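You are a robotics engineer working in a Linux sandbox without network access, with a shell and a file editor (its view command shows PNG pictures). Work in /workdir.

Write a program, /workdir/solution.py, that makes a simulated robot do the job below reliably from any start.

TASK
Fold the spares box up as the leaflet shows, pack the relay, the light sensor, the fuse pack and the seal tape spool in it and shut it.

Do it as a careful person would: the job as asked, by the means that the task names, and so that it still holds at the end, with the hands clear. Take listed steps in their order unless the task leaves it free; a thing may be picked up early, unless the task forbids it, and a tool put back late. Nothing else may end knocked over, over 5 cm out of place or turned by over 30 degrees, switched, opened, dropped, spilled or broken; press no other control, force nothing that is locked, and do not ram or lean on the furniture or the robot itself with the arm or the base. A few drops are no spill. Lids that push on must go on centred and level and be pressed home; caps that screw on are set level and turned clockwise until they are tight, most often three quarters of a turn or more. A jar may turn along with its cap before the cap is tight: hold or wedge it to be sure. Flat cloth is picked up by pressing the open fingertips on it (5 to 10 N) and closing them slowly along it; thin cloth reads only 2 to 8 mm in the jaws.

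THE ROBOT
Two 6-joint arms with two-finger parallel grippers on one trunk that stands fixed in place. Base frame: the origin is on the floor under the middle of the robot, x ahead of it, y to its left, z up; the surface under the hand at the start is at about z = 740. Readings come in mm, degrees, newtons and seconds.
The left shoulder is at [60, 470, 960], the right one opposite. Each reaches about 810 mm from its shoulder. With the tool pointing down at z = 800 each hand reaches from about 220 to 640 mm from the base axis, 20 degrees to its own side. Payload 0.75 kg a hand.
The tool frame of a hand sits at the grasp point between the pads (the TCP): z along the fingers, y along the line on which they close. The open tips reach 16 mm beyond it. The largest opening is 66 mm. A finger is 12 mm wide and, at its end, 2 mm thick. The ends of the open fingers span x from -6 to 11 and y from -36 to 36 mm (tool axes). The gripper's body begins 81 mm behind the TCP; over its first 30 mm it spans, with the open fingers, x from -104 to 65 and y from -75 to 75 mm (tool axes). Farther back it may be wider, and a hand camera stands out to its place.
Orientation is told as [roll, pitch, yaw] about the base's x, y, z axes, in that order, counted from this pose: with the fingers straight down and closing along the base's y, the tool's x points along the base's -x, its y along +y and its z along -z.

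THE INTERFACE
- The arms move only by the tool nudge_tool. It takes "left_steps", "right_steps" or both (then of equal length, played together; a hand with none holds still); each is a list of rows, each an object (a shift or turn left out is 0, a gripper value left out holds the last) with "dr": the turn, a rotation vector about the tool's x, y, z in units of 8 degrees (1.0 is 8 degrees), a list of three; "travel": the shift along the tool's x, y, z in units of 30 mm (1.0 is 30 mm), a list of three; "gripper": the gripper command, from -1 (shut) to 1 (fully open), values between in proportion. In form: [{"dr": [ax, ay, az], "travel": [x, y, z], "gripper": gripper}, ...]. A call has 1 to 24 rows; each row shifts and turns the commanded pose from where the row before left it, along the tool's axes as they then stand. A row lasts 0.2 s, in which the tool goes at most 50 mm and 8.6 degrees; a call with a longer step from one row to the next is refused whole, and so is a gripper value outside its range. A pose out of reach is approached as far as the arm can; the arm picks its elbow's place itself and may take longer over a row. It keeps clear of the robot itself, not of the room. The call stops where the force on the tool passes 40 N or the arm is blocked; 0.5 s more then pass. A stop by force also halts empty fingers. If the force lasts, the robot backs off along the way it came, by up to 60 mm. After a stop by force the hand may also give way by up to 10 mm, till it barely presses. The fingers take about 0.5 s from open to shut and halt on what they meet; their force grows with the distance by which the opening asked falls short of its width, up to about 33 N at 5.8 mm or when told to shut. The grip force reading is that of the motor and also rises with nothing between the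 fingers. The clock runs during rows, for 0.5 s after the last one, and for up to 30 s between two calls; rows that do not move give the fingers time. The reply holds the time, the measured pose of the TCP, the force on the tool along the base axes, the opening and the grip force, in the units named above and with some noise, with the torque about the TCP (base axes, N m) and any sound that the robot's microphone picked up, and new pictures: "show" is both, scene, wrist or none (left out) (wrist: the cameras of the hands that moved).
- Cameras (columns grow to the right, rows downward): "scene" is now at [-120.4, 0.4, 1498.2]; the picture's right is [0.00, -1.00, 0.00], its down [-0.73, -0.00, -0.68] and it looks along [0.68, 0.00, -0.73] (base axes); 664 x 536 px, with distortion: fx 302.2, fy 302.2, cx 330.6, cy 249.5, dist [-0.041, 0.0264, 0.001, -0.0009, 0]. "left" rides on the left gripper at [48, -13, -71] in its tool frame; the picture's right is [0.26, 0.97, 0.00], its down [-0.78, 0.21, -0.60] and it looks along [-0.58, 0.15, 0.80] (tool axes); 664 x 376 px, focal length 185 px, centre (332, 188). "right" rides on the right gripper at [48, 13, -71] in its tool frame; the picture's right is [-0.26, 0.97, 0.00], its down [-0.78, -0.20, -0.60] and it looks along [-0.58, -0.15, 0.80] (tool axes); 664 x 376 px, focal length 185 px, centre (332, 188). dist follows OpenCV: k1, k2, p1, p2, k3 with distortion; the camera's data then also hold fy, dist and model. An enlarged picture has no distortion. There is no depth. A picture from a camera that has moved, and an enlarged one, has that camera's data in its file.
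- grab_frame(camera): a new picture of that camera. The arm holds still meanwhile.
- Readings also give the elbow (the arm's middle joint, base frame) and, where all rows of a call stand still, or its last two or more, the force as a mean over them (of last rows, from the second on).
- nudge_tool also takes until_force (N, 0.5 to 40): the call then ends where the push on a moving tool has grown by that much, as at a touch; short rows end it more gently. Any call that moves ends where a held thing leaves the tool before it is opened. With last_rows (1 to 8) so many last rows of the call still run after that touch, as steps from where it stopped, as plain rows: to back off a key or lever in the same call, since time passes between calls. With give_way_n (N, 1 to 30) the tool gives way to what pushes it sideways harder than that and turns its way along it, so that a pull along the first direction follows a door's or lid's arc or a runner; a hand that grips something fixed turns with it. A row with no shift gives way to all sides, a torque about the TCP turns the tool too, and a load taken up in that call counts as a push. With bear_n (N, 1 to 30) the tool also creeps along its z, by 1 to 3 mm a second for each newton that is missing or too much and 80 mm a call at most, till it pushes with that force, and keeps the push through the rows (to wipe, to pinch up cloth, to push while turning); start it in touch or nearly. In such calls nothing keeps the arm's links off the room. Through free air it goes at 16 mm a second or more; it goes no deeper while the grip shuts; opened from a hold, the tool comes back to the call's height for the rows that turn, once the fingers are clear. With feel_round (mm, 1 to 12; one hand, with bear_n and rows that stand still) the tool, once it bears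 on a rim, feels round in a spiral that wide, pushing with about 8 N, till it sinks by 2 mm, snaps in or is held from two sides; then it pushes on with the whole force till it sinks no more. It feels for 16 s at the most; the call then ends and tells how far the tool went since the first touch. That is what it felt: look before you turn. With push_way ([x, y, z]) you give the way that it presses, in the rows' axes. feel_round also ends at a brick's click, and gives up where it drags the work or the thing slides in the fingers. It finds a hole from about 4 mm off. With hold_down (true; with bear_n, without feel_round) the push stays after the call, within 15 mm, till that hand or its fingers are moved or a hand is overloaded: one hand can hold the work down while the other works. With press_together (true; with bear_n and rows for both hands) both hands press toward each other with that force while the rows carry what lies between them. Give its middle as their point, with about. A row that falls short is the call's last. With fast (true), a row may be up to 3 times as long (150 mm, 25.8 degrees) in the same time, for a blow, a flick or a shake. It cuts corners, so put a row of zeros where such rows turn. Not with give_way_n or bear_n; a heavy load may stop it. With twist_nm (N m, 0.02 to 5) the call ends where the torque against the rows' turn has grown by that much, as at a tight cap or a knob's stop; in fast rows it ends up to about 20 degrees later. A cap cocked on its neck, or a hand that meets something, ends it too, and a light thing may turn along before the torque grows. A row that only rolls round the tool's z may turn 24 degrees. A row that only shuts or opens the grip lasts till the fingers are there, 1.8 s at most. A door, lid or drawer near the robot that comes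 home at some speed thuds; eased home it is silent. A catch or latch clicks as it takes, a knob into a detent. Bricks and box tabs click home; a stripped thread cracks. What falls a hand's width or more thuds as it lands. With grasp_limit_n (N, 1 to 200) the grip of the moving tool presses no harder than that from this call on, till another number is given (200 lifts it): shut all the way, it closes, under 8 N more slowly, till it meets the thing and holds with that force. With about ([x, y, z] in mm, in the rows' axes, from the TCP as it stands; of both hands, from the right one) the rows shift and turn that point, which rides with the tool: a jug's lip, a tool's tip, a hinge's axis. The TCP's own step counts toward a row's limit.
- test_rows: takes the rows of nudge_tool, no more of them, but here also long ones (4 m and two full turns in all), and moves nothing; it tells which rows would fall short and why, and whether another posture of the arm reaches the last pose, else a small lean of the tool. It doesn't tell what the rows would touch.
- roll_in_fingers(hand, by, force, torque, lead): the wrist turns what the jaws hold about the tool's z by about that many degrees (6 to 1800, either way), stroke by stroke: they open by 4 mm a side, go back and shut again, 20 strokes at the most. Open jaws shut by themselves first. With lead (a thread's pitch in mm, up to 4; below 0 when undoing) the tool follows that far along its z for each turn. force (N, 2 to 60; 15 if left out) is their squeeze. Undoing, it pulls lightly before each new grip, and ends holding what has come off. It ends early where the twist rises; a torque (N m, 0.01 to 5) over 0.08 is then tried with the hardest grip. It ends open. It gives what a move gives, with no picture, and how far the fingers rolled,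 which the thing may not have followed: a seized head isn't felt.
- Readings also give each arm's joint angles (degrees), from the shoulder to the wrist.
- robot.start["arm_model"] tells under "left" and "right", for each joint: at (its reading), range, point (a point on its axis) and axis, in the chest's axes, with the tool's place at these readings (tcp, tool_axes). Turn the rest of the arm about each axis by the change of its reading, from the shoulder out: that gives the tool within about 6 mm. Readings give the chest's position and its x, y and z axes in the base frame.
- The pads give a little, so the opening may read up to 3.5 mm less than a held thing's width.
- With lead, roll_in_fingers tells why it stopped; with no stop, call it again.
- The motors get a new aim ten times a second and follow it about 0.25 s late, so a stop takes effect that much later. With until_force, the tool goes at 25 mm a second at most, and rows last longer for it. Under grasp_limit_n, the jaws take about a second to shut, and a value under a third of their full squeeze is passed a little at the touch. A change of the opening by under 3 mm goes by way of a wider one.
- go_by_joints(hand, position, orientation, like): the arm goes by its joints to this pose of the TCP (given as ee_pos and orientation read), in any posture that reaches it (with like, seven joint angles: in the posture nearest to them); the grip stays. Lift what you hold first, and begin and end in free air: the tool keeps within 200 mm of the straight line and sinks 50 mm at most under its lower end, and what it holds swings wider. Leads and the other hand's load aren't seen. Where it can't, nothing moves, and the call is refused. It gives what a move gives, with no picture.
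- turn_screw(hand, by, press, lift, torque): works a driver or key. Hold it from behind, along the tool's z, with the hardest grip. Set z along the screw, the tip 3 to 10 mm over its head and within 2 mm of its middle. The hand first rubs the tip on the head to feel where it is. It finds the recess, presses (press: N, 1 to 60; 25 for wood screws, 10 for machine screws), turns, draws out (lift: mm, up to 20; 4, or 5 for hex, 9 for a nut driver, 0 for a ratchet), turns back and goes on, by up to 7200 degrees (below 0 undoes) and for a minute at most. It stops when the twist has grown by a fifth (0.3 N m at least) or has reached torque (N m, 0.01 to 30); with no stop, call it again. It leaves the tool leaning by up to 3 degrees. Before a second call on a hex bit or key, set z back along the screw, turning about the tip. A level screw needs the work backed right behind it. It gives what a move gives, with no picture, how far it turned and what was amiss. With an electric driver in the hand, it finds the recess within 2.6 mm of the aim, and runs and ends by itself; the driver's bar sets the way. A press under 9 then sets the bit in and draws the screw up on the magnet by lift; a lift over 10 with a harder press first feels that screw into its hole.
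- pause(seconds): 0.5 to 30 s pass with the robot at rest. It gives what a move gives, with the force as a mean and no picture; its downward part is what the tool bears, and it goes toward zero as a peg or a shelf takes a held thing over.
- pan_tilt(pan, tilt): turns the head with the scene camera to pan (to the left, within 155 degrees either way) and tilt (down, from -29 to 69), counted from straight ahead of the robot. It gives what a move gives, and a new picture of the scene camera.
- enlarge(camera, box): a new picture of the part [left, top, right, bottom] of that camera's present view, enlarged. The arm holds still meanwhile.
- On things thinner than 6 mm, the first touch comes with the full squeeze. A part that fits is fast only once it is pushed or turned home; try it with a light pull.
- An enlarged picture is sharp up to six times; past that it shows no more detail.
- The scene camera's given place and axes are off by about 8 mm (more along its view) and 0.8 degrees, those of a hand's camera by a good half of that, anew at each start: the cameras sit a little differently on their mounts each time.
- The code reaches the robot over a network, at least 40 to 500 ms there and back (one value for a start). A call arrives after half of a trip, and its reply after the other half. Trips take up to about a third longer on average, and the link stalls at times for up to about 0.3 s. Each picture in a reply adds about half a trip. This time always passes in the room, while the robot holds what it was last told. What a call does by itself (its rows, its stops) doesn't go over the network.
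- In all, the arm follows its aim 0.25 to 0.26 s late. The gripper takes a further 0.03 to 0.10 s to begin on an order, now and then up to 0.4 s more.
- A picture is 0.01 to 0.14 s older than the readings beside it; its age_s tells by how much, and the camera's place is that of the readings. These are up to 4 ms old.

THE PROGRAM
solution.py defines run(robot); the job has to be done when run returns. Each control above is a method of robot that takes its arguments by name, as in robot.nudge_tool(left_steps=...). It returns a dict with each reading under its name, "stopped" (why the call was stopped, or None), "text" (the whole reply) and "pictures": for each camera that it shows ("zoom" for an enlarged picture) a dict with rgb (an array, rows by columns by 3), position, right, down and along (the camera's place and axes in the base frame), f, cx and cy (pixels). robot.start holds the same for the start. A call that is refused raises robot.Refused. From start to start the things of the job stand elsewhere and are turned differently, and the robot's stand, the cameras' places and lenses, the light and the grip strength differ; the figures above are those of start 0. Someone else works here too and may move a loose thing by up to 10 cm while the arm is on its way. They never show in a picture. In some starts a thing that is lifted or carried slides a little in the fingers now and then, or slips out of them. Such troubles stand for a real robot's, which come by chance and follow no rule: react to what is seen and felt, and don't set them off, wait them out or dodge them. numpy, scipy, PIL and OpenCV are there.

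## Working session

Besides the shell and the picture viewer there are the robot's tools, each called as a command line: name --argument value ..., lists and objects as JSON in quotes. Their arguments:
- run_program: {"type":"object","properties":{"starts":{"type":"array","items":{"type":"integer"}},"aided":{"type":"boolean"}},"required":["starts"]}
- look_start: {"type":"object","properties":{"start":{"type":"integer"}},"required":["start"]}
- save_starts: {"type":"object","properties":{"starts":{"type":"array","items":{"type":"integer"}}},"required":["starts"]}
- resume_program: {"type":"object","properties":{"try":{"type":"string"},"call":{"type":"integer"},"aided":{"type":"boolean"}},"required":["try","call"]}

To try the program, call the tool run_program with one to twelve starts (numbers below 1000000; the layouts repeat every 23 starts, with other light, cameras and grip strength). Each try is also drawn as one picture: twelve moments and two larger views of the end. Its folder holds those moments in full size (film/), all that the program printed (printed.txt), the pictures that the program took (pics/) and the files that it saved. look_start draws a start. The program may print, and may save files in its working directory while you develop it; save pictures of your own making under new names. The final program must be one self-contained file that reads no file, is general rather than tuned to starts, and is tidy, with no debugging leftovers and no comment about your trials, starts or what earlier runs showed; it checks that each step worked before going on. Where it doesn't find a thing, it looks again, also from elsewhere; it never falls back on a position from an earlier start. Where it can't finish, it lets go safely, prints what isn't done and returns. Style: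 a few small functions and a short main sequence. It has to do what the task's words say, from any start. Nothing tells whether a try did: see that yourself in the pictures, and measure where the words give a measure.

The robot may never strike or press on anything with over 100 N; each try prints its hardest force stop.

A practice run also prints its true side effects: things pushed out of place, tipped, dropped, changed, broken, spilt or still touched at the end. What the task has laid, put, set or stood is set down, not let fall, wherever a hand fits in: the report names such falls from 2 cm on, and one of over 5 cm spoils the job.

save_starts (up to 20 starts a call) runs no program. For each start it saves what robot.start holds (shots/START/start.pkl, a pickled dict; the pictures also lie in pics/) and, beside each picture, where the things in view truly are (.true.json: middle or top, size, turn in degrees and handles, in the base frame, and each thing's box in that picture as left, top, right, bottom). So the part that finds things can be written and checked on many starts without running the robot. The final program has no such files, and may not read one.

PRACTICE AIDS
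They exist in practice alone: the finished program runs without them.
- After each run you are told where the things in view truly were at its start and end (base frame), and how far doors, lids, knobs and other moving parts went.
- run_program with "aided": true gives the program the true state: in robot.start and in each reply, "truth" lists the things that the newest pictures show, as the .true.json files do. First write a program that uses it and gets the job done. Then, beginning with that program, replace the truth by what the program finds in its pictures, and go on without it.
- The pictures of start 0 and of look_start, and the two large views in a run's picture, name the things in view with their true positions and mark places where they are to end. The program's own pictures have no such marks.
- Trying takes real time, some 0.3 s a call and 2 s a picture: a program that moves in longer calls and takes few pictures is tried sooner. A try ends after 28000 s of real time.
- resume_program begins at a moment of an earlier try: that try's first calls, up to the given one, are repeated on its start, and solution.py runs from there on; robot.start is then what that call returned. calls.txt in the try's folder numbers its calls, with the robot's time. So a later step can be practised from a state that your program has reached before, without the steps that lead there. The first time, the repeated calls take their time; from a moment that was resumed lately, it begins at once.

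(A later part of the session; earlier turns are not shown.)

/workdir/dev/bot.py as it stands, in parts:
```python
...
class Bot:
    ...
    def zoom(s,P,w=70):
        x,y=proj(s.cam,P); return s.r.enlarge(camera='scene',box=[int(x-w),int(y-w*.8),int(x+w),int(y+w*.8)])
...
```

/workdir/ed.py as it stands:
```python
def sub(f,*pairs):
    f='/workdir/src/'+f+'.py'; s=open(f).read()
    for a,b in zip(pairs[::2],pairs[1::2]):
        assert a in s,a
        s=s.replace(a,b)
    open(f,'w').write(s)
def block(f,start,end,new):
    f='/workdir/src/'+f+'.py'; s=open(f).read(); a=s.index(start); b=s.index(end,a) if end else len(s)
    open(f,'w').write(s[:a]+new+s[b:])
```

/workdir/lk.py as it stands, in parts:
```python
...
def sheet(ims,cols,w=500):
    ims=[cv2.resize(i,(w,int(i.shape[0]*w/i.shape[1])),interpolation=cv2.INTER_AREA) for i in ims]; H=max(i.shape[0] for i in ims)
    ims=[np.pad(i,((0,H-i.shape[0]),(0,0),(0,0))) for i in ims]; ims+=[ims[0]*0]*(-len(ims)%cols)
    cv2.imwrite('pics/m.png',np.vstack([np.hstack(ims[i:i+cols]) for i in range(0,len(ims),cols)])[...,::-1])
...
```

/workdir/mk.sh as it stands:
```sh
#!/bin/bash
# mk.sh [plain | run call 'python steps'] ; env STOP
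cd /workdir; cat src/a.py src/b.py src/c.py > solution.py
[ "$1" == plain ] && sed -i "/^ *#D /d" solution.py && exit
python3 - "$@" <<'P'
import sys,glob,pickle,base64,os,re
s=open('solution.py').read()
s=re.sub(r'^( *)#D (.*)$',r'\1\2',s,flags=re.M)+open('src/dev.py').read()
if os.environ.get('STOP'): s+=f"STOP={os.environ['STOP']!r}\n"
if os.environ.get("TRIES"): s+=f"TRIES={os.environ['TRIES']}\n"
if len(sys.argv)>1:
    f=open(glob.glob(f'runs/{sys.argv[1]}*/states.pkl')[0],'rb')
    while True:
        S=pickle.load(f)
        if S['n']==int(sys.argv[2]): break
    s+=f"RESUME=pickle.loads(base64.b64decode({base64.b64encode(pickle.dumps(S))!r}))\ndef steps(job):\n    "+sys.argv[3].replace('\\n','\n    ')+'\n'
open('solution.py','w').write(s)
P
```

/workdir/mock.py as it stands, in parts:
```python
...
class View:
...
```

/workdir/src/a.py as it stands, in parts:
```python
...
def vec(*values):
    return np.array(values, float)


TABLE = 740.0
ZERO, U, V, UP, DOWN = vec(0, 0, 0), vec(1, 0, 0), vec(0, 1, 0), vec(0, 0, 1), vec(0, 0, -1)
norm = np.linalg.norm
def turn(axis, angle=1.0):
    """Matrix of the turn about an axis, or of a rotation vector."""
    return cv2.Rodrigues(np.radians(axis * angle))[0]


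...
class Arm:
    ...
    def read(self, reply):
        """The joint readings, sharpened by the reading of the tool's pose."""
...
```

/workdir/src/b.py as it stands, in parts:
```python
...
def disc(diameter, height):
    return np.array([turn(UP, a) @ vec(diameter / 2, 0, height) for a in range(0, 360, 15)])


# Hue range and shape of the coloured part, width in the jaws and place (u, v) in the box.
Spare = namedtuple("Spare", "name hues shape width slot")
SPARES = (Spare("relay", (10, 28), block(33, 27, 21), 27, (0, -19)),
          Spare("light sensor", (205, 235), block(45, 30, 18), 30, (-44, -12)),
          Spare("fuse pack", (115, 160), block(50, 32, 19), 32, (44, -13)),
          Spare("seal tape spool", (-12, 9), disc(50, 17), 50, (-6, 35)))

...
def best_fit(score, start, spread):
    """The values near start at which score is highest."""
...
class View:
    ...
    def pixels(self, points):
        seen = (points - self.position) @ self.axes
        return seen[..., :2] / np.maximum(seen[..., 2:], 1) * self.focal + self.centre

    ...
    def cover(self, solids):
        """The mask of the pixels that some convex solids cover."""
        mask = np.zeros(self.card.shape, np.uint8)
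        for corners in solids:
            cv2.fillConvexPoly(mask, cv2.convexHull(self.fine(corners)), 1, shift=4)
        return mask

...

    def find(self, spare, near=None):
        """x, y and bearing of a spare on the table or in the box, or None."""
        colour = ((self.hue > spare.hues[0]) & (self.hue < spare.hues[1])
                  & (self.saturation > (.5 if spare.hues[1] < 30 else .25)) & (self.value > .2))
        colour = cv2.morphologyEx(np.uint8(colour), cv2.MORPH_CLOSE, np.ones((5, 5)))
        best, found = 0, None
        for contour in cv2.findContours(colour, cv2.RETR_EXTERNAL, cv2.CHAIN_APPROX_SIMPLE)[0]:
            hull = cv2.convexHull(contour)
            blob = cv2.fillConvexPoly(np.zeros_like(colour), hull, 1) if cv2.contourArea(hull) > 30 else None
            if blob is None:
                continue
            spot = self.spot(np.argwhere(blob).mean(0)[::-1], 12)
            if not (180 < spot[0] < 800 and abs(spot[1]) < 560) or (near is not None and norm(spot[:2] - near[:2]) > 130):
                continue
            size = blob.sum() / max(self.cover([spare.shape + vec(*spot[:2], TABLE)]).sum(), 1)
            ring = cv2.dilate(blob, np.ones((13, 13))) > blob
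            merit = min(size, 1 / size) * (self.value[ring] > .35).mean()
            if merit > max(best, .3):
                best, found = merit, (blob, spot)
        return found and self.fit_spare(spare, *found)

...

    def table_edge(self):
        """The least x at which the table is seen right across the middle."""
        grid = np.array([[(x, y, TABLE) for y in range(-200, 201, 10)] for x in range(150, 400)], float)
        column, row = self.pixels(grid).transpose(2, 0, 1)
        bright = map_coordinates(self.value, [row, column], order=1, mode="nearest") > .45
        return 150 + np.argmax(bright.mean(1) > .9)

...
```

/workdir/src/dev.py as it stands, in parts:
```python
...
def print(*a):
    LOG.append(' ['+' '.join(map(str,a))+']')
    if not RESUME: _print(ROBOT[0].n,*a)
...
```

View /workdir/pics/m.png

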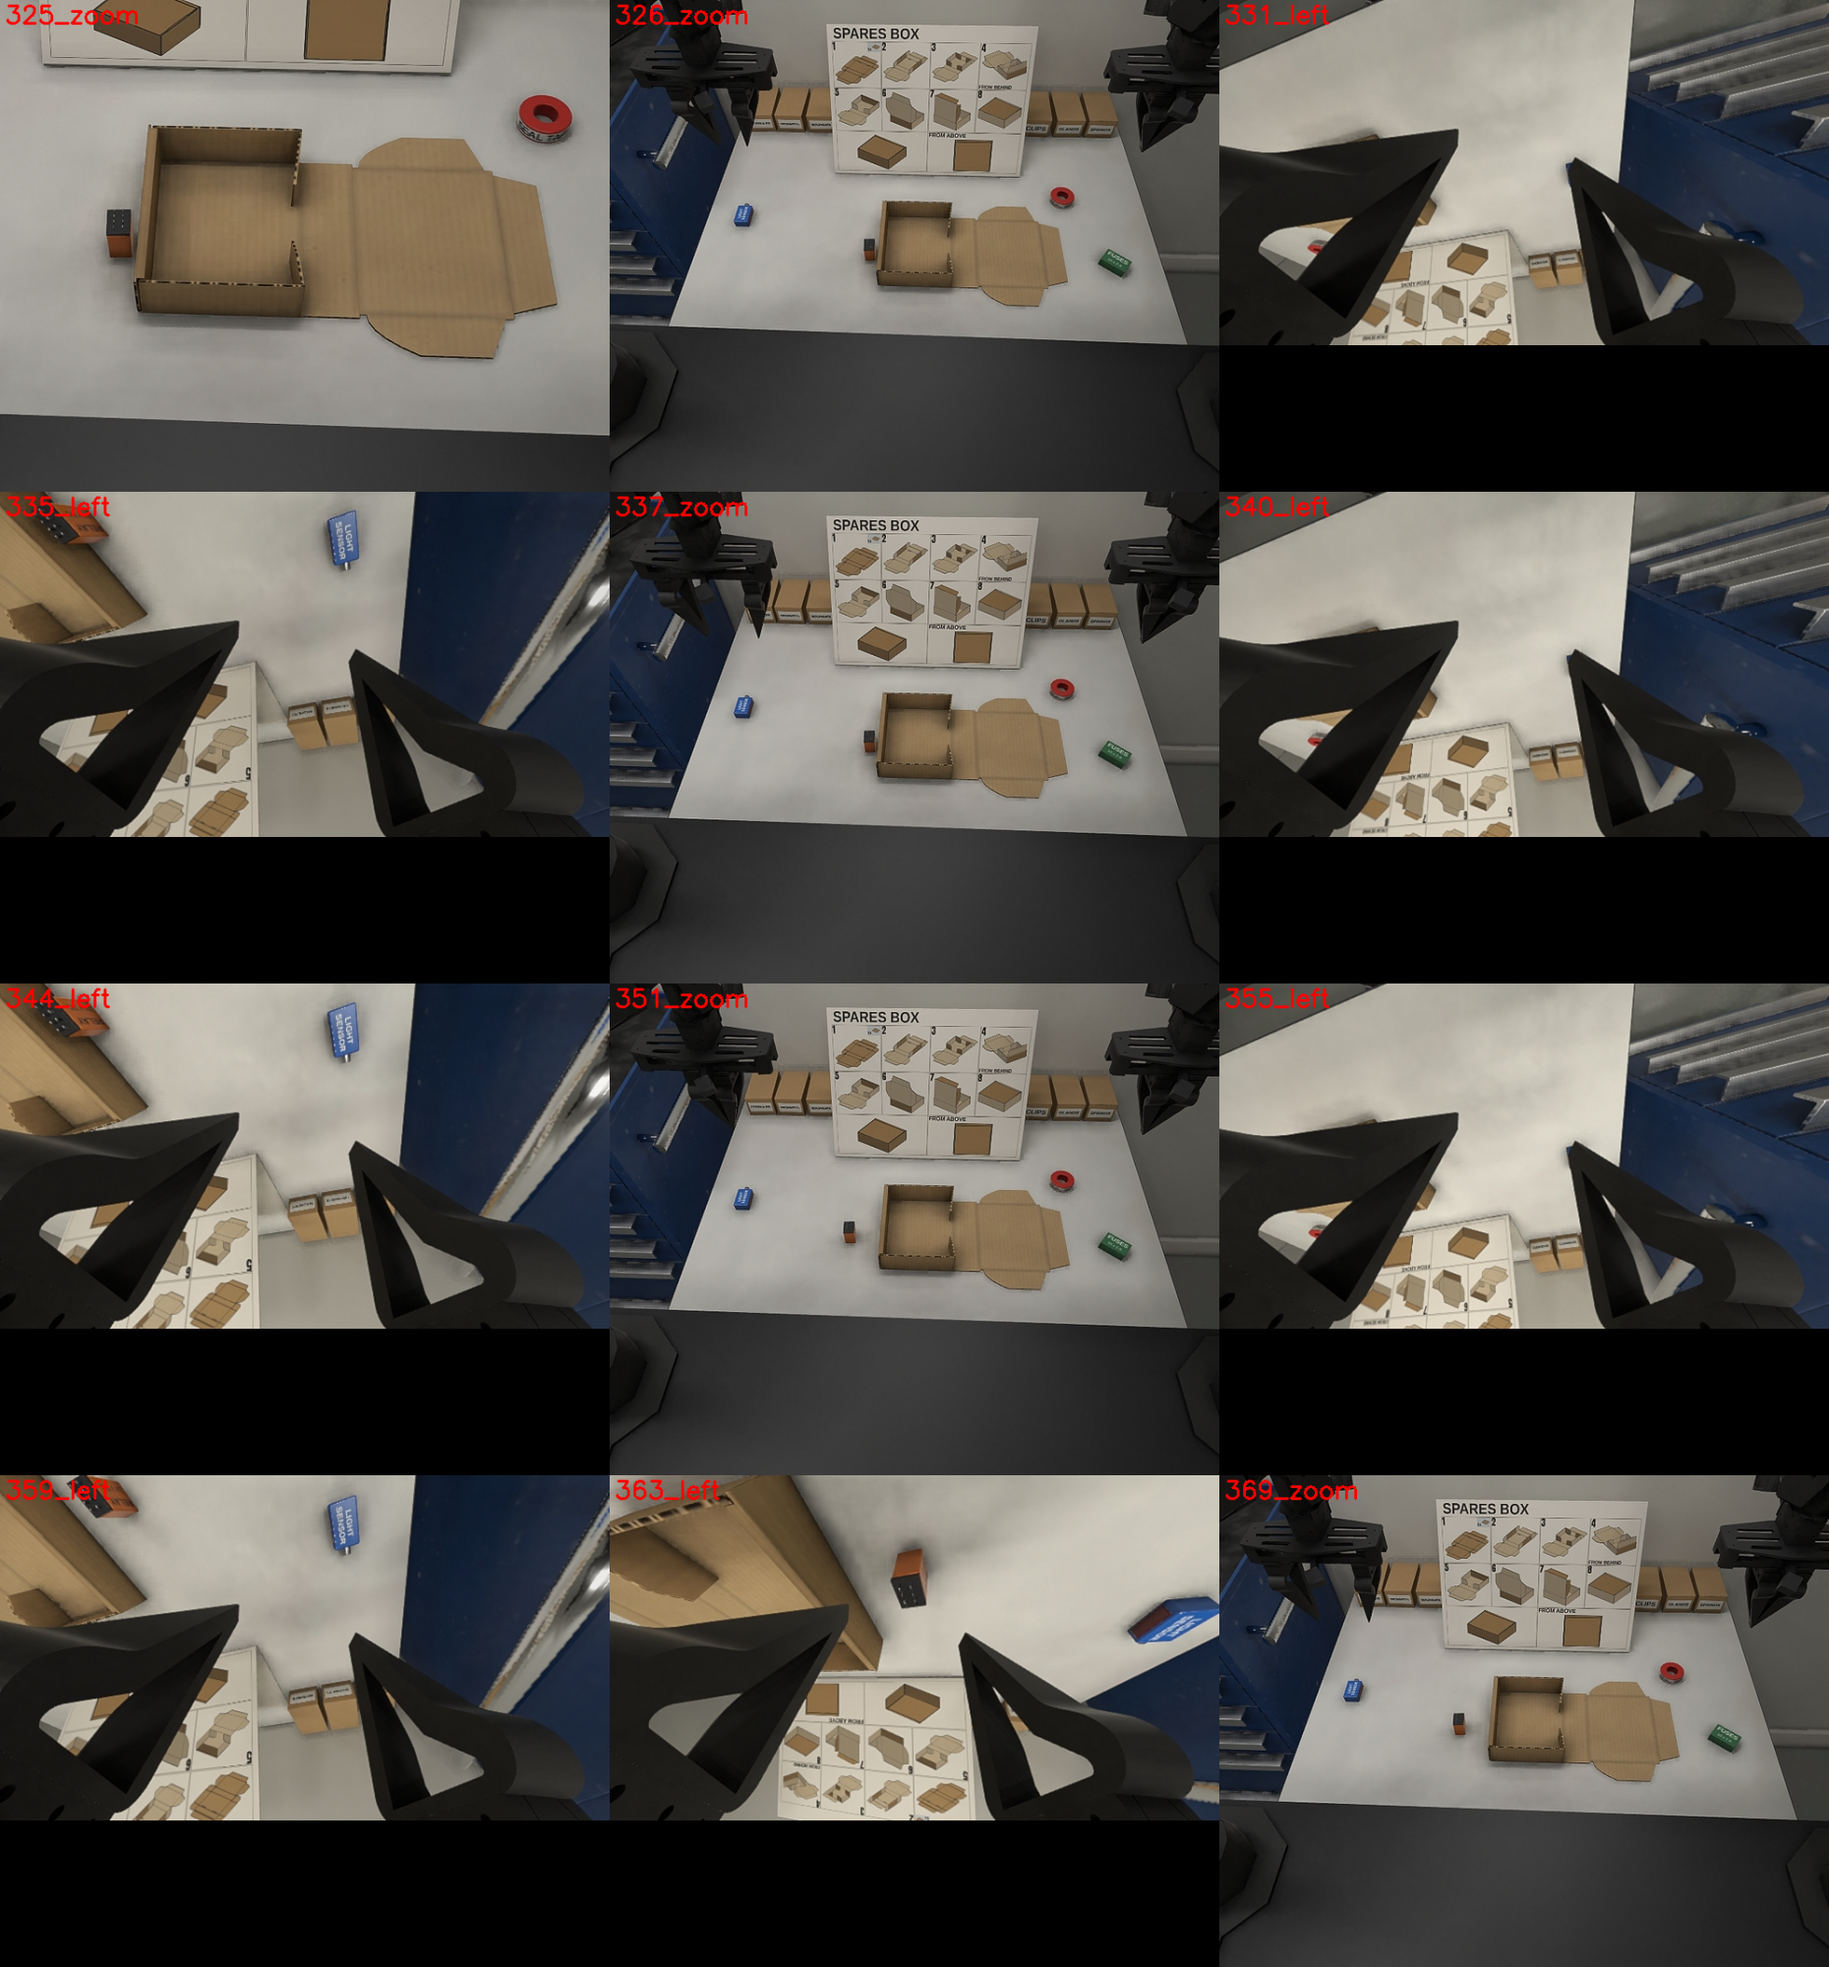

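```bash
cd /workdir && cat tv.py | head -20; cat > mer.py <<'E'
from lk import *
def load(p):
    j=json.load(open(p[:-3]+'json')); return j
def mk(p):
    j=load(p); c={k:np.array(j[k]) if isinstance(j[k],list) else j[k] for k in j}; c['rgb']=np.array(Image.open(p).convert('RGB')); return View(c)
def merits(self,spare):
    colour = ((self.hue > spare.hues[0]) & (self.hue < spare.hues[1]) & (self.saturation > (.5 if spare.hues[1] < 30 else .25)) & (self.value > .2))
    colour = cv2.morphologyEx(np.uint8(colour), cv2.MORPH_CLOSE, np.ones((5, 5))); o=[]
    for contour in cv2.findContours(colour, cv2.RETR_EXTERNAL, cv2.CHAIN_APPROX_SIMPLE)[0]:
        hull = cv2.convexHull(contour)
        if cv2.contourArea(hull)<=20: continue
        blob = cv2.fillConvexPoly(np.zeros_like(colour), hull, 1)
        spot = self.spot(np.argwhere(blob).mean(0)[::-1], 12)
        if not (180 < spot[0] < 800 and abs(spot[1]) < 560): continue
        size = blob.sum() / max(self.cover([spare.shape + vec(*spot[:2], TABLE)]).sum(), 1)
        ring = cv2.dilate(blob, np.ones((13, 13))) > blob
        o.append((round(min(size,1/size)*(self.value[ring] > .35).mean(),2),round(size,2),int(blob.sum()),spot[:2].round().tolist()))
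    return sorted(o)[::-1]
if __name__=='__main__':
    for n in '325_zoom 326_zoom 335_left 337_zoom 351_zoom 359_left 363_left 369_zoom 381_left 404_zoom 406_zoom'.split():
        print(n,merits(mk(f'runs/076_start2/pics/{n}.png'),SPARES[0])[:3])
E
python3 mer.py
```

```text
import pickle,json,time,sys
exec(open('src/a.py').read()+open('src/b.py').read())
np.set_printoptions(precision=1,suppress=True,linewidth=200)
def zoomed(c,box):
    l,t,r,b=box; k=664/(r-l); H=int((b-t)*k); f=c['f']*k; cx=(c['cx']-l)*k; cy=(c['cy']-t)*k
    x,y=np.meshgrid((np.arange(664)-cx)/f,(np.arange(H)-cy)/f); q=x*x+y*y; g=1+c['dist'][0]*q+c['dist'][1]*q*q
    return dict(c,f=f,cx=cx,cy=cy,rgb=cv2.remap(c['rgb'],(x*g*c['f']+c['cx']).astype('f4'),(y*g*c['f']+c['cy']).astype('f4'),cv2.INTER_CUBIC))
def overlay(v,box,rgb):
    im=np.ascontiguousarray(rgb).copy()
    for n,(M,s) in box.panels().items(): cv2.polylines(im,[v.fine(PANELS[n][1]@M.T+s)],True,(0,90,255),1,cv2.LINE_AA,4)
    return im
if __name__=='__main__':
  L=pickle.load(open('lay.pkl','rb')); print(len(BLANK_RIM))
  for n in range(20):
    c=pickle.load(open(f'shots/{n}/start.pkl','rb'))['pictures']['scene']; v=View(c)
    P=v.pixels(np.array([(x,y,740) for x in(200,760) for y in(-520,520)],float)); v=View(zoomed(c,(*P.min(0),*P.max(0))))
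    t=time.time(); b=max((v.fit_place(Box((430,0,h+d)),40) for h in(-90,90) for d in(-30,0,30)),key=v.match); T=L[n]['spares box']
    o=f"{n} {b.place[:2]-T[:2]} {wrap(b.place[2]-90-T[2]):.1f} ag{v.agreement(b):.2f} {time.time()-t:.1f}s e{v.table_edge()}"
    for s in SPARES:
        p=v.find(s); T=L[n][s.name]; o+=' -' if p is None else f" {(p[:2]-T[:2]).round().astype(int)}{(p[2]-T[2]+90)%180-90:.0f}"
325_zoom [(np.float64(0.27), np.float64(0.36), 633, [385.0, 86.0])]
326_zoom [(np.float64(0.27), np.float64(0.32), 122, [385.0, 87.0])]
335_left [(np.float64(0.57), np.float64(0.97), 1797, [376.0, 62.0])]
337_zoom [(np.float64(0.28), np.float64(0.34), 129, [386.0, 87.0])]
351_zoom [(np.float64(0.29), np.float64(0.34), 134, [387.0, 126.0])]
359_left [(np.float64(0.38), np.float64(0.61), 1086, [375.0, 117.0])]
363_left [(np.float64(0.24), np.float64(0.31), 764, [387.0, 151.0])]
369_zoom [(np.float64(0.29), np.float64(0.34), 134, [387.0, 126.0])]
381_left [(np.float64(0.24), np.float64(0.32), 784, [387.0, 151.0])]
404_zoom [(np.float64(0.27), np.float64(0.34), 619, [385.0, 126.0])]
406_zoom [(np.float64(0.29), np.float64(0.34), 135, [387.0, 126.0])]
```

```bash
cd /workdir && nproc && cat > mer2.py <<'E'
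from mer import *
from multiprocessing import Pool
def one(p):
    v=mk(p); o=[]
    for s in SPARES:
        m=merits(v,s)
        if len(m)>1 and m[1][0]>.12: o.append((p[5:],s.name,'2nd',float(m[0][0]),float(m[1][0]),m[1][2],m[0][3],m[1][3]))
    return o
F=[f for f in sorted(glob.glob('runs/074*/pics/*.png')) if '000_' not in f]
print(len(F))
R=sum(Pool(4).map(one,F),[])
print(len(R))
import collections
print(collections.Counter((r[0][:11],r[0][-9:],r[1]) for r in R))
for r in sorted(R,key=lambda r:-r[4])[:14]: print(r)
E
python3 mer2.py
```

```text
2
874
121
Counter({('074_start37', '_zoom.png', 'relay'): 13, ('074_start33', '_zoom.png', 'light sensor'): 11, ('074_start35', '_zoom.png', 'relay'): 11, ('074_start26', '_zoom.png', 'relay'): 10, ('074_start40', '_zoom.png', 'relay'): 8, ('074_start41', '_zoom.png', 'relay'): 8, ('074_start26', '_zoom.png', 'light sensor'): 7, ('074_start35', '_zoom.png', 'light sensor'): 7, ('074_start37', '_zoom.png', 'light sensor'): 7, ('074_start33', 'right.png', 'light sensor'): 5, ('074_start39', '_zoom.png', 'light sensor'): 5, ('074_start39', '_zoom.png', 'relay'): 5, ('074_start34', '_zoom.png', 'relay'): 4, ('074_start33', 'right.png', 'seal tape spool'): 2, ('074_start33', '_zoom.png', 'relay'): 2, ('074_start35', '_left.png', 'light sensor'): 2, ('074_start38', '_zoom.png', 'relay'): 2, ('074_start40', 'right.png', 'relay'): 2, ('074_start26', '_left.png', 'light sensor'): 1, ('074_start26', 'right.png', 'light sensor'): 1, ('074_start35', 'right.png', 'light sensor'): 1, ('074_start35', 'right.png', 'relay'): 1, ('074_start35', 'right.png', 'seal tape spool'): 1, ('074_start37', '_left.png', 'light sensor'): 1, ('074_start38', '_left.png', 'light sensor'): 1, ('074_start39', '_left.png', 'light sensor'): 1, ('074_start40',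 'right.png', 'light sensor'): 1, ('074_start40', '_left.png', 'relay'): 1})
('074_start40/pics/322_left.png', 'relay', '2nd', 0.75, 0.67, 2770, [522.0, 419.0], [245.0, 409.0])
('074_start39/pics/070_zoom.png', 'light sensor', '2nd', 0.83, 0.41, 1701, [262.0, 256.0], [263.0, 504.0])
('074_start39/pics/330_zoom.png', 'light sensor', '2nd', 0.83, 0.41, 1660, [262.0, 256.0], [263.0, 504.0])
('074_start39/pics/362_zoom.png', 'light sensor', '2nd', 0.67, 0.41, 1691, [451.0, 37.0], [263.0, 504.0])
('074_start39/pics/315_zoom.png', 'light sensor', '2nd', 0.84, 0.4, 1690, [262.0, 256.0], [263.0, 504.0])
('074_start39/pics/346_zoom.png', 'light sensor', '2nd', 0.68, 0.4, 1682, [457.0, 36.0], [263.0, 504.0])
('074_start35/pics/044_right.png', 'light sensor', '2nd', 0.61, 0.36, 607, [367.0, 359.0], [466.0, 516.0])
('074_start35/pics/371_right.png', 'seal tape spool', '2nd', 0.35, 0.34, 1579, [320.0, -396.0], [324.0, -381.0])
('074_start37/pics/070_zoom.png', 'light sensor', '2nd', 0.9, 0.31, 1958, [557.0, 260.0], [288.0, 505.0])
('074_start37/pics/331_zoom.png', 'light sensor', '2nd', 0.9, 0.31, 1967, [557.0, 260.0], [287.0, 505.0])
('074_start37/pics/072_zoom.png', 'light sensor', '2nd', 0.9, 0.3, 2014, [557.0, 260.0], [287.0, 505.0])
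('074_start37/pics/316_zoom.png', 'light sensor', '2nd', 0.9, 0.3, 1956, [557.0, 260.0], [287.0, 505.0])
('074_start37/pics/347_zoom.png', 'light sensor', '2nd', 0.83, 0.3, 1929, [446.0, 15.0], [288.0, 505.0])
('074_start37/pics/363_zoom.png', 'light sensor', '2nd', 0.81, 0.3, 1988, [441.0, 15.0], [287.0, 505.0])
```

```bash
cd /workdir && cat >> mer2.py <<'E'
print()
ims=[]
RR=[r for r in sorted(R,key=lambda r:-r[4]) if r[1]=='relay']
seen=set()
for r in RR:
    if r[0][:11] in seen and 'zoom' in r[0]: continue
    if 'zoom' in r[0]: seen.add(r[0][:11])
    print(r); v=mk('runs/'+r[0]); im=np.array(Image.open('runs/'+r[0]).convert('RGB'))
    cv2.circle(im,tuple(int(a) for a in v.pixels(vec(*r[7],752))),25,(255,0,255),2); ims.append(im)
sheet(ims[:6],3,450)
E
sed -i 's/^for r in sorted(R,key.*//; s/^print(coll.*//' mer2.py; python3 mer2.py
```

```text
874
121

('074_start40/pics/322_left.png', 'relay', '2nd', 0.75, 0.67, 2770, [522.0, 419.0], [245.0, 409.0])
('074_start35/pics/054_right.png', 'relay', '2nd', 0.52, 0.29, 847, [338.0, 242.0], [245.0, 9.0])
('074_start37/pics/489_zoom.png', 'relay', '2nd', 0.57, 0.21, 403, [412.0, 166.0], [416.0, 106.0])
('074_start26/pics/373_zoom.png', 'relay', '2nd', 0.46, 0.2, 365, [428.0, -23.0], [423.0, 32.0])
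('074_start35/pics/382_zoom.png', 'relay', '2nd', 0.35, 0.2, 1304, [426.0, 55.0], [422.0, 0.0])
('074_start38/pics/499_zoom.png', 'relay', '2nd', 0.42, 0.19, 373, [416.0, 44.0], [420.0, -19.0])
('074_start40/pics/417_zoom.png', 'relay', '2nd', 0.27, 0.19, 1585, [410.0, 22.0], [385.0, -19.0])
('074_start41/pics/369_zoom.png', 'relay', '2nd', 0.42, 0.19, 346, [413.0, -64.0], [406.0, -4.0])
('074_start33/pics/648_zoom.png', 'relay', '2nd', 0.34, 0.17, 1250, [434.0, 16.0], [432.0, -55.0])
('074_start34/pics/462_zoom.png', 'relay', '2nd', 0.52, 0.17, 337, [424.0, 174.0], [427.0, 117.0])
('074_start39/pics/422_zoom.png', 'relay', '2nd', 0.59, 0.17, 358, [412.0, 179.0], [414.0, 119.0])
('074_start40/pics/054_right.png', 'relay', '2nd', 0.41, 0.16, 720, [467.0, 347.0], [234.0, -29.0])
('074_start40/pics/047_right.png', 'relay', '2nd', 0.37, 0.13, 1082, [463.0, 346.0], [195.0, -52.0])
```

View /workdir/pics/m.png

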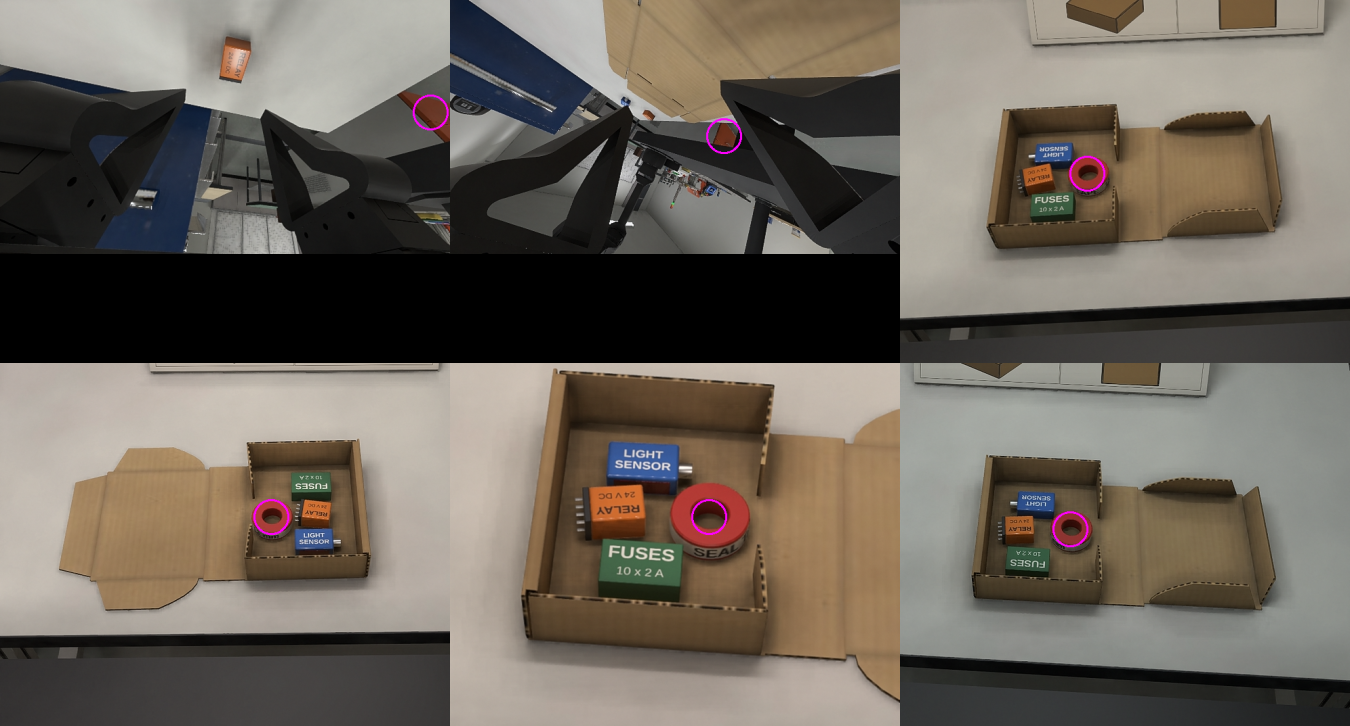

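```bash
cd /workdir && python3 - <<'E'
s=open('mer.py').read()
s=s.replace("(self.value[ring] > .35).mean()","G[ring].mean()").replace("; o=[]\n","; o=[]\n    G=np.where(self.saturation>.2,(self.hue>25)&(self.hue<55)&(self.value>.12),self.value>.3)\n")
open('mer.py','w').write(s)
E
python3 mer.py | cut -c1-70
cat > mer2.py <<'E'
from mer import *
from multiprocessing import Pool
def one(p):
    v=mk(p); return [(p[5:],s.name,merits(v,s)) for s in SPARES]
F=[f for f in sorted(glob.glob('runs/074*/pics/*zoom.png')) if '000_' not in f]
R=sum(Pool(2).map(one,F),[])
for s in SPARES:
    A=[r for r in R if r[1]==s.name and r[2]]
    print(s.name,'1st',np.histogram([r[2][0][0] for r in A],np.arange(0,1.01,.1))[0],'2nd',np.histogram([r[2][1][0] for r in A if len(r[2])>1],np.arange(0,1.01,.1))[0])
    for r in sorted([r for r in A if len(r[2])>1],key=lambda r:-r[2][1][0])[:2]: print('   ',r[0],r[2][:2])
pickle.dump(R,open('mer.pkl','wb'))
E
python3 mer2.py | sed 's/np.float64//g'
```

```text
325_zoom [(np.float64(0.26), np.float64(0.36), 633, [385.0, 86.0])]
326_zoom [(np.float64(0.26), np.float64(0.32), 122, [385.0, 87.0])]
335_left [(np.float64(0.71), np.float64(0.97), 1797, [376.0, 62.0])]
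337_zoom [(np.float64(0.26), np.float64(0.34), 129, [386.0, 87.0])]
351_zoom [(np.float64(0.28), np.float64(0.34), 134, [387.0, 126.0])]
359_left [(np.float64(0.27), np.float64(0.61), 1086, [375.0, 117.0])]
363_left [(np.float64(0.17), np.float64(0.31), 764, [387.0, 151.0])]
369_zoom [(np.float64(0.29), np.float64(0.34), 134, [387.0, 126.0])]
381_left [(np.float64(0.18), np.float64(0.32), 784, [387.0, 151.0])]
404_zoom [(np.float64(0.23), np.float64(0.34), 619, [385.0, 126.0])]
406_zoom [(np.float64(0.29), np.float64(0.34), 135, [387.0, 126.0])]
relay 1st [ 32  35   9  44 100  74  34  24  79   8] 2nd [165   7   0   0   0   0   0   0   0   0]
    074_start26/pics/374_zoom.png [((0.51), (1.12), 6789, [427.0, -23.0]), ((0.19), (0.27), 1730, [395.0, 30.0])]
    074_start40/pics/417_zoom.png [((0.37), (1.28), 7687, [410.0, 22.0]), ((0.18), (0.25), 1585, [385.0, -19.0])]
light sensor 1st [ 6  6  6  7 28 55 78 70 80 93] 2nd [28 41  0  6  5  0  0  0  0  0]
    074_start39/pics/330_zoom.png [((0.83), (0.84), 582, [262.0, 256.0]), ((0.45), (2.0), 1660, [263.0, 504.0])]
    074_start39/pics/070_zoom.png [((0.82), (0.83), 581, [262.0, 256.0]), ((0.44), (2.04), 1701, [263.0, 504.0])]
fuse pack 1st [ 21   7  11  59  74  57  48  46 130  55] 2nd [13  0  0  0  0  0  0  0  0  0]
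    074_start34/pics/537_zoom.png [((0.08), (0.15), 804, [355.0, 24.0]), ((0.01), (0.02), 77, [376.0, 38.0])]
    074_start26/pics/359_zoom.png [((0.48), (0.82), 7196, [477.0, -17.0]), ((0.0), (0.01), 72, [454.0, 5.0])]
seal tape spool 1st [ 15   4  17  23  25  34  52  79 165  43] 2nd [38  0  0  0  0  0  0  0  0  0]
    074_start33/pics/603_zoom.png [((0.83), (1.04), 2714, [362.0, -331.0]), ((0.01), (0.06), 140, [461.0, -6.0])]
    074_start33/pics/622_zoom.png [((0.83), (1.04), 2719, [363.0, -331.0]), ((0.01), (0.07), 163, [455.0, -3.0])]
```

```bash
cd /workdir && cp -r src src_076 && python3 - <<'E'
from ed import *
block('b','    def find(self, spare, near=None):','    def table_edge(self):','''    def blobs(self, hues):
        """Convex masks of the patches in a range of hues."""
        colour = ((self.hue > hues[0]) & (self.hue < hues[1]) & (self.value > .2)
                  & (self.saturation > (.5 if hues[1] < 30 else .25)))
        colour = cv2.morphologyEx(np.uint8(colour), cv2.MORPH_CLOSE, np.ones((5, 5)))
        hulls = map(cv2.convexHull, cv2.findContours(colour, cv2.RETR_EXTERNAL, cv2.CHAIN_APPROX_SIMPLE)[0])
        return [cv2.fillConvexPoly(np.zeros_like(colour), hull, 1) for hull in hulls if cv2.contourArea(hull) > 30]

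    def find(self, spare, near=None):
        """x, y, bearing and height of a spare on the table or in the box, or None."""
        ground = np.where(self.saturation > .2, (abs(self.hue - 40) < 15) & (self.value > .12), self.value > .3)
        best, found = .15, None
        for blob in self.blobs(spare.hues):
            spot = self.spot(np.argwhere(blob).mean(0)[::-1], 12)
            if not (180 < spot[0] < 800 and abs(spot[1]) < 560) or (near is not None and norm((spot - near[:3])[:2]) > 130):
                continue
            size = blob.sum() / max(self.cover([spare.shapes[0] + vec(*spot[:2], TABLE)]).sum(), 1)
            merit = min(size, 1 / size) * min(ground[cv2.dilate(blob, np.ones((13, 13))) > blob].mean() / .6, 1)
            if blob.sum() > blob[1:-1, 1:-1].sum():
                merit /= 3
            if merit > best:
                best, found = merit, (blob, spot)
        return found and self.fit_spare(spare, *found)

    def fit_spare(self, spare, blob, spot):
        evidence = cv2.GaussianBlur(np.float32(np.where(blob, 1, -np.clip(self.value * 3 - .5, .1, 1))), (0, 0), 1)

        def score(shape, x):
            return np.vdot(evidence, self.cover([shape @ turn(UP, x[2]).T + vec(*x[:2], TABLE)]))
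        fits = [(shape, best_fit(partial(score, shape), vec(*spot[:2], angle), vec(4, 4, 20)))
                for shape in spare.shapes for angle in (0, 45, 90, 135)]
        if hasattr(self,'dbg'): self.dbg=[max(score(*f) for f in fits[i:i+4])/blob.sum() for i in range(0,len(fits),4)]
        shape, place = max(fits, key=lambda fit: score(*fit))
        return vec(*place, shape[:, 2].max())

''')
sub('b','''"name hues shape width slot")
SPARES = (Spare("relay", (10, 28), block(33, 27, 21), 27, (0, -19)),
          Spare("light sensor", (205, 235), block(45, 30, 18), 30, (-44, -12)),
          Spare("fuse pack", (115, 160), block(50, 32, 19), 32, (44, -13)),
          Spare("seal tape spool", (-12, 9), disc(50, 17), 50, (-6, 35)))''','''"name hues shapes width slot")
SPARES = (Spare("relay", (10, 28), (block(33, 27, 21), block(21, 27, 33)), 27, (0, -19)),
          Spare("light sensor", (205, 235), (block(45, 30, 18), block(18, 30, 45)), 30, (-44, -12)),
          Spare("fuse pack", (115, 160), (block(50, 32, 19), block(19, 32, 50)), 32, (44, -13)),
          Spare("seal tape spool", (-12, 9), (disc(50, 17),), 50, (-6, 35)))''')
E
cat > mer3.py <<'E'
from lk import *
def mk(p):
    j=json.load(open(p[:-3]+'json')); c={k:np.array(j[k]) if isinstance(j[k],list) else j[k] for k in j}; c['rgb']=np.array(Image.open(p).convert('RGB')); v=View(c); v.dbg=0; return v
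if __name__=='__main__':
  for n in '313_zoom 314_zoom 317_left 325_zoom 326_zoom 335_left 351_zoom 359_left 363_left 381_left 404_zoom'.split():
    v=mk(f'runs/076_start2/pics/{n}.png'); t=time.time(); print(n,v.find(SPARES[0]),np.round(v.dbg,2).tolist(),round(time.time()-t,1))
E
python3 mer3.py
```

```text
313_zoom None 0 0.0
314_zoom [398.8 289.6 108.4  21. ] [0.79, 0.74] 0.5
317_left [399.1 306.2 106.5  21. ] [0.92, 0.86] 0.4
325_zoom [393.8  87.2  98.   33. ] [0.06, 0.46] 0.5
326_zoom [393.9  87.8  98.9  33. ] [-0.17, 0.24] 0.4
335_left [376.9  59.9  94.   21. ] [0.87, 0.87] 0.4
351_zoom [394.1 127.1 102.1  33. ] [-0.11, 0.26] 0.5
359_left [373.1 109.9  65.1  21. ] [0.74, 0.72] 0.4
363_left [395.  150.4  75.7  33. ] [0.22, 0.5] 0.4
381_left [394.9 151.   77.5  33. ] [0.27, 0.56] 0.4
404_zoom [394.2 127.4 102.   33. ] [-0.04, 0.41] 0.5
```

```bash
cd /workdir && python3 - <<'E'
from mer3 import *
for n in '325_zoom 326_zoom 351_zoom 363_left 381_left 404_zoom'.split():
    v=mk(f'runs/076_start2/pics/{n}.png'); print(n,v.find(SPARES[0]),v.find(SPARES[0]._replace(shapes=SPARES[0].shapes[:1])))
E
```

```text
325_zoom [393.8  87.2  98.   33. ] [397.   85.8 188.2  21. ]
326_zoom [393.9  87.8  98.9  33. ] [397.3  87.5   9.2  21. ]
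351_zoom [394.1 127.1 102.1  33. ] [399.5 127.1  11.9  21. ]
363_left [395.  150.4  75.7  33. ] [399.8 150.1 -13.9  21. ]
381_left [394.9 151.   77.5  33. ] [399.7 149.9 167.1  21. ]
404_zoom [394.2 127.4 102.   33. ] [397.9 126.5  12.   21. ]
```

```bash
cd /workdir && cp src_076/b.py src/b.py && python3 - <<'E'
from ed import *
block('b','    def find(self, spare, near=None):','    def fit_spare(self, spare, blob, spot):','''    def blobs(self, hues):
        """Convex masks of the patches in a range of hues."""
        colour = ((self.hue > hues[0]) & (self.hue < hues[1]) & (self.value > .2)
                  & (self.saturation > (.5 if hues[1] < 30 else .25)))
        colour = cv2.morphologyEx(np.uint8(colour), cv2.MORPH_CLOSE, np.ones((5, 5)))
        hulls = map(cv2.convexHull, cv2.findContours(colour, cv2.RETR_EXTERNAL, cv2.CHAIN_APPROX_SIMPLE)[0])
        return [cv2.fillConvexPoly(np.zeros_like(colour), hull, 1) for hull in hulls if cv2.contourArea(hull) > 30]

    def find(self, spare, near=None):
        """x, y and bearing of a spare on the table or in the box, or None."""
        ground = np.where(self.saturation > .2, (abs(self.hue - 40) < 15) & (self.value > .12), self.value > .3)
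        best, found = .15, None
        for blob in self.blobs(spare.hues):
            spot = self.spot(np.argwhere(blob).mean(0)[::-1], 12)
            if 180 < spot[0] < 800 and abs(spot[1]) < 560 and (near is None or norm(spot[:2] - near[:2]) < 130):
                size = blob.sum() / max(self.cover([spare.shape + vec(*spot[:2], TABLE)]).sum(), 1)
                around = ground[cv2.dilate(blob, np.ones((13, 13))) > blob].mean()
                cut_off = blob.sum() > blob[1:-1, 1:-1].sum()
                merit = min(size, 1 / size) * min(around / .6, 1) / (3 if cut_off else 1)
                if merit > best:
                    best, found = merit, (blob, spot)
        return found and self.fit_spare(spare, *found)

''')
E
cat > mer4.py <<'E'
from mer3 import *
import types
old={}; exec(open('src/a.py').read()+open('src_076/b.py').read(),old)
from multiprocessing import Pool
def one(p):
    v=mk(p); v.fit_spare=lambda s,b,spot: spot[:2]; o=[]
    for s in SPARES:
        a,b=v.find(s),old['View'].find(v,s)
        if (a is None)!=(b is None) or (a is not None and norm(a-b)>1): o.append((p[5:],s.name,a,b))
    return o
for n in '325_zoom 326_zoom 351_zoom 363_left 381_left 404_zoom'.split():
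    v=mk(f'runs/076_start2/pics/{n}.png'); print(n,v.find(SPARES[0]))
F=[f for f in sorted(glob.glob('runs/074*/pics/*zoom.png'))+sorted(glob.glob('runs/074*/pics/3*[tt].png')) if '000_' not in f]
R=sum(Pool(2).map(one,F),[])
import collections
print(len(F),collections.Counter((r[0][-8:],r[1],r[2] is None,r[3] is None) for r in R))
for r in R:
    if r[2] is None or r[3] is not None: print(r)
pickle.dump(R,open('mer.pkl','wb'))
E
python3 mer4.py | cut -c1-600 | head -50
```

```text
325_zoom [395.9  86.6   8.2]
326_zoom [390.5  90.4   9.4]
351_zoom [392.1 128.8  15.8]
363_left [398.5 150.6 -11.5]
381_left [399.6 150.8 167.5]
404_zoom [391.1 127.   12.8]
668 Counter({('zoom.png', 'fuse pack', False, True): 39, ('zoom.png', 'seal tape spool', True, False): 26, ('zoom.png', 'light sensor', False, True): 16, ('zoom.png', 'fuse pack', True, False): 15, ('zoom.png', 'relay', False, True): 13, ('zoom.png', 'light sensor', True, False): 13, ('zoom.png', 'seal tape spool', False, True): 4, ('zoom.png', 'relay', True, False): 4, ('left.png', 'light sensor', False, True): 3, ('ight.png', 'light sensor', False, True): 2, ('left.png', 'fuse pack', False, True): 2, ('left.png', 'light sensor', False, False): 1, ('ight.png', 'relay', False, True): 1, ('ight
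('074_start33/pics/004_zoom.png', 'fuse pack', None, array([ 502.3, -310.3]))
('074_start33/pics/004_zoom.png', 'seal tape spool', None, array([ 415.4, -293. ]))
('074_start33/pics/006_zoom.png', 'fuse pack', None, array([ 503.3, -312.2]))
('074_start33/pics/067_zoom.png', 'fuse pack', None, array([ 503.7, -312.4]))
('074_start33/pics/074_zoom.png', 'fuse pack', None, array([ 502.3, -310.4]))
('074_start33/pics/074_zoom.png', 'seal tape spool', None, array([ 415.5, -293. ]))
('074_start33/pics/076_zoom.png', 'fuse pack', None, array([ 503.1, -312.2]))
('074_start33/pics/135_zoom.png', 'fuse pack', None, array([ 503.3, -312.2]))
('074_start33/pics/142_zoom.png', 'fuse pack', None, array([ 502.3, -310.4]))
('074_start33/pics/142_zoom.png', 'seal tape spool', None, array([ 415.5, -293. ]))
('074_start33/pics/143_zoom.png', 'fuse pack', None, array([ 503.6, -312.3]))
('074_start33/pics/143_zoom.png', 'seal tape spool', None, array([ 415.2, -294.6]))
('074_start33/pics/200_zoom.png', 'fuse pack', None, array([ 503.7, -312.4]))
('074_start33/pics/200_zoom.png', 'seal tape spool', None, array([ 415.3, -294.6]))
('074_start33/pics/207_zoom.png', 'fuse pack', None, array([ 502.4, -310.4]))
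('074_start33/pics/207_zoom.png', 'seal tape spool', None, array([ 415.7, -293. ]))
('074_start33/pics/208_zoom.png', 'fuse pack', None, array([ 502.4, -310.4]))
('074_start33/pics/208_zoom.png', 'seal tape spool', None, array([ 415.7, -293. ]))
('074_start33/pics/263_zoom.png', 'fuse pack', None, array([ 502.5, -310.5]))
('074_start33/pics/263_zoom.png', 'seal tape spool', None, array([ 415.6, -293.1]))
('074_start33/pics/270_zoom.png', 'fuse pack', None, array([ 502. , -310.2]))
('074_start33/pics/270_zoom.png', 'seal tape spool', None, array([ 415.7, -293. ]))
('074_start33/pics/271_zoom.png', 'fuse pack', None, array([ 502.2, -310.3]))
('074_start33/pics/271_zoom.png', 'seal tape spool', None, array([ 415.7, -293. ]))
('074_start33/pics/325_zoom.png', 'fuse pack', None, array([ 502.4, -310.4]))
('074_start33/pics/325_zoom.png', 'seal tape spool', None, array([ 415.7, -293.1]))
('074_start35/pics/004_zoom.png', 'relay', None, array([321.2, 302.2]))
('074_start35/pics/006_zoom.png', 'relay', None, array([321.3, 302.1]))
('074_start35/pics/068_zoom.png', 'relay', None, array([321.3, 302.1]))
('074_start35/pics/172_zoom.png', 'seal tape spool', None, array([ 324.7, -336.1]))
('074_start35/pics/174_zoom.png', 'seal tape spool', None, array([ 324.7, -336. ]))
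('074_start35/pics/177_zoom.png', 'seal tape spool', None, array([ 324.9, -336.1]))
('074_start35/pics/196_zoom.png', 'seal tape spool', None, array([ 324.6, -336. ]))
('074_start35/pics/198_zoom.png', 'seal tape spool', None, array([ 324.8, -336.1]))
('074_start35/pics/202_zoom.png', 'seal tape spool', None, array([ 324.8, -336.2]))
('074_start35/pics/270_zoom.png', 'seal tape spool', None, array([ 324.7, -336. ]))
('074_start35/pics/287_zoom.png', 'seal tape spool', None, array([ 324.7, -336.1]))
('074_start35/pics/320_zoom.png', 'seal tape spool', None, array([ 324.4, -337.7]))
('074_start35/pics/333_zoom.png', 'seal tape spool', None, array([ 324.3, -337.7]))
('074_start35/pics/349_zoom.png', 'seal tape spool', None, array([ 324.3, -337.6]))
('074_start35/pics/365_zoom.png', 'seal tape spool', None, array([ 324.2, -337.6]))
('074_start37/pics/118_zoom.png', 'relay', None, array([349.5, 290.3]))
('074_start39/pics/122_zoom.png', 'light sensor', None, array([255.4, 242.8]))
```

```bash
cd /workdir && python3 mock.py "[0]" 2>&1 | tail -3; ./mk.sh 072_start2 272 'job.station=(405,15,25)\nfor sp,a in zip(SPARES,((20,-92,62),(-62,-35,62),(30,95,50),(5,-10,70))):\n    spoil(job,sp,*a); pack(job,sp)\nfor sp in SPARES: distance_to_slot(job,sp)'
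```

```text
0 372 941 [cal: dip [150, 124, 130]] [8, 8]
```

resume_program --try "072_start2" --call 272 --aided true

```text
start 2: the program ran to its end; ended at 737 s after 167 calls; force stops 0; side effects: light sensor was let fall 4 cm into its place; picture: runs/077_start2/film.png
truly, at the start (base frame, mm): spares box middle [457.0, 67.0, 741.0], turned 166.0 degrees; relay middle [401.0, 311.0, 750.0], turned -75.0 degrees; spares box inside top [457.0, 66.0, 743.0], turned 166.0 degrees; light sensor middle [487.0, 387.0, 749.0], turned 1.0 degrees; fuse pack middle [388.0, -372.0, 749.0], turned -128.0 degrees; seal tape spool middle [557.0, -294.0, 748.0], turned -43.0 degrees; spares box lid middle [412.0, -113.0, 741.0], turned to -0.0 degrees (shut 90.0, open 0.0); spares box right lid wing middle [314.0, -92.0, 741.0], turned to 0.0 degrees (shut 90.0, open 0.0); spares box right front ear middle [374.0, 189.0, 741.0], turned to -0.0 degrees (shut 90.0, open 0.0); spares box lid flap middle [391.0, -197.0, 741.0], turned to 0.0 degrees (shut 90.0, open 0.0); spares box back wall middle [434.0, -26.0, 741.0], turned to -0.0 degrees (shut 90.0, open 0.0); spares box right side middle [350.0, 94.0, 741.0], turned to 0.0 degrees (shut 90.0, open 0.0); spares box left lid wing middle [509.0, -141.0, 741.0], turned to 0.0 degrees (shut 90.0, open 0.0); spares box front wall middle [480.0, 160.0, 741.0], turned to -0.0 degrees (shut 90.0, open 0.0); spares box wall top middle [487.0, 187.0, 741.0], turned to -0.0 degrees (shut 90.0, open 0.0); spares box right back ear middle [327.0, 2.0, 741.0], turned to 0.0 degrees (shut 90.0, open 0.0)
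truly, at the end (base frame, mm): spares box middle [393.0, 13.0, 741.0], turned -180.0 degrees; relay middle [428.0, 22.0, 764.0], turned -79.0 degrees; spares box inside top [393.0, 12.0, 743.0], turned -180.0 degrees; light sensor middle [456.0, 18.0, 752.0], turned -94.0 degrees; fuse pack middle [349.0, 33.0, 752.0], turned -90.0 degrees; seal tape spool middle [399.0, -10.0, 751.0], turned -45.0 degrees; spares box wall top middle [393.0, 82.0, 789.0], turned to 91.4 degrees (shut 90.0, open 0.0); spares box lid flap middle [394.0, -259.0, 741.0], turned to -0.0 degrees (shut 90.0, open 0.0); spares box right lid wing middle [293.0, -176.0, 742.0], turned to 0.1 degrees (shut 90.0, open 0.0); spares box right front ear middle [335.0, 82.0, 766.0], turned to 89.6 degrees (shut 90.0, open 0.0); spares box lid middle [393.0, -173.0, 742.0], turned to -0.0 degrees (shut 90.0, open 0.0); spares box front wall middle [393.0, 85.0, 766.0], turned to 89.4 degrees (shut 90.0, open 0.0); spares box inner wall middle [393.0, 78.0, 766.0], turned to 87.8 degrees (shut 90.0, open 0.0); spares box right back ear middle [333.0, -52.0, 766.0], turned to 97.5 degrees (shut 90.0, open 0.0); spares box left lid wing middle [493.0, -176.0, 742.0], turned to 0.2 degrees (shut 90.0, open 0.0); spares box back wall middle [393.0, -82.0, 741.0], turned to 0.0 degrees (shut 90.0, open 0.0)
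truly, parts that move: spares box lid turns from 90 (shut) to 0 (open) degrees: -0 at the start, -0 to 0.1 on the way, -0 at the end; spares box right lid wing turns from 90 (shut) to 0 (open) degrees: 0 at the start, 0 to 0.1 on the way, 0.1 at the end; spares box right front ear turns from 90 (shut) to 0 (open) degrees: -0 at the start, -0 to 89.7 on the way, 89.6 at the end; spares box lid flap turns from 90 (shut) to 0 (open) degrees: 0 at the start, 0 to 0 on the way, -0 at the end; spares box back wall turns from 90 (shut) to 0 (open) degrees: -0 at the start, -0 to 0.1 on the way, 0 at the end; spares box right side turns from 90 (shut) to 0 (open) degrees: 0 at the start, 0 to 90.5 on the way, 89.3 at the end; spares box left lid wing turns from 90 (shut) to 0 (open) degrees: 0 at the start, 0 to 0.2 on the way, 0.2 at the end; spares box front wall turns from 90 (shut) to 0 (open) degrees: -0 at the start, -0 to 89.7 on the way, 89.4 at the end
take[ 16.4 -294.4]g26 moved7 [spoilt relay [ 16.8 -137.3 0. ]]
285 packing relay: take[ 30.9 -127.7]g20 d13 take[ -72. -371.9]g29 [spoilt light sensor [-68. -31. 0.]]
314 packing light sensor: drag[-69. -31.5]by[27.4 8.3] take[-29.1 -12. ]g29 moved6 d8 take[ 13.6 383.9]g31 [spoilt fuse pack [25.3 98.4 0. ]]
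348 packing fuse pack: drag[ 26.5 100.2]by[ 0. 28.] take[ 28. 118.8]g31 moved27 d24 [packing the fuse pack: not yet]
367 sliding box: |held B-1,-2,0 e0,-2,-2 F1,-1,3 |there B0,2,0 e1,2,-1 F1,0,5 |open B0,2,0 e1,0,-2 F0,1,1 wt:92 |up B0,2,0 e0,0,-1 F0,0,-2 take[ 38.7 -21.4]g31 moved7 d7 take[-167.5 305.9]g47 [spoilt seal tape spool [ -8.3 -11.7 0. ]]
409 packing seal tape spool: [packing the seal tape spool: the jaws have missed it] [packing the seal tape spool: not yet] take[-10.6 -6.8]g47 d12 d33 d23 d7 d12
439 calls 734 s
```

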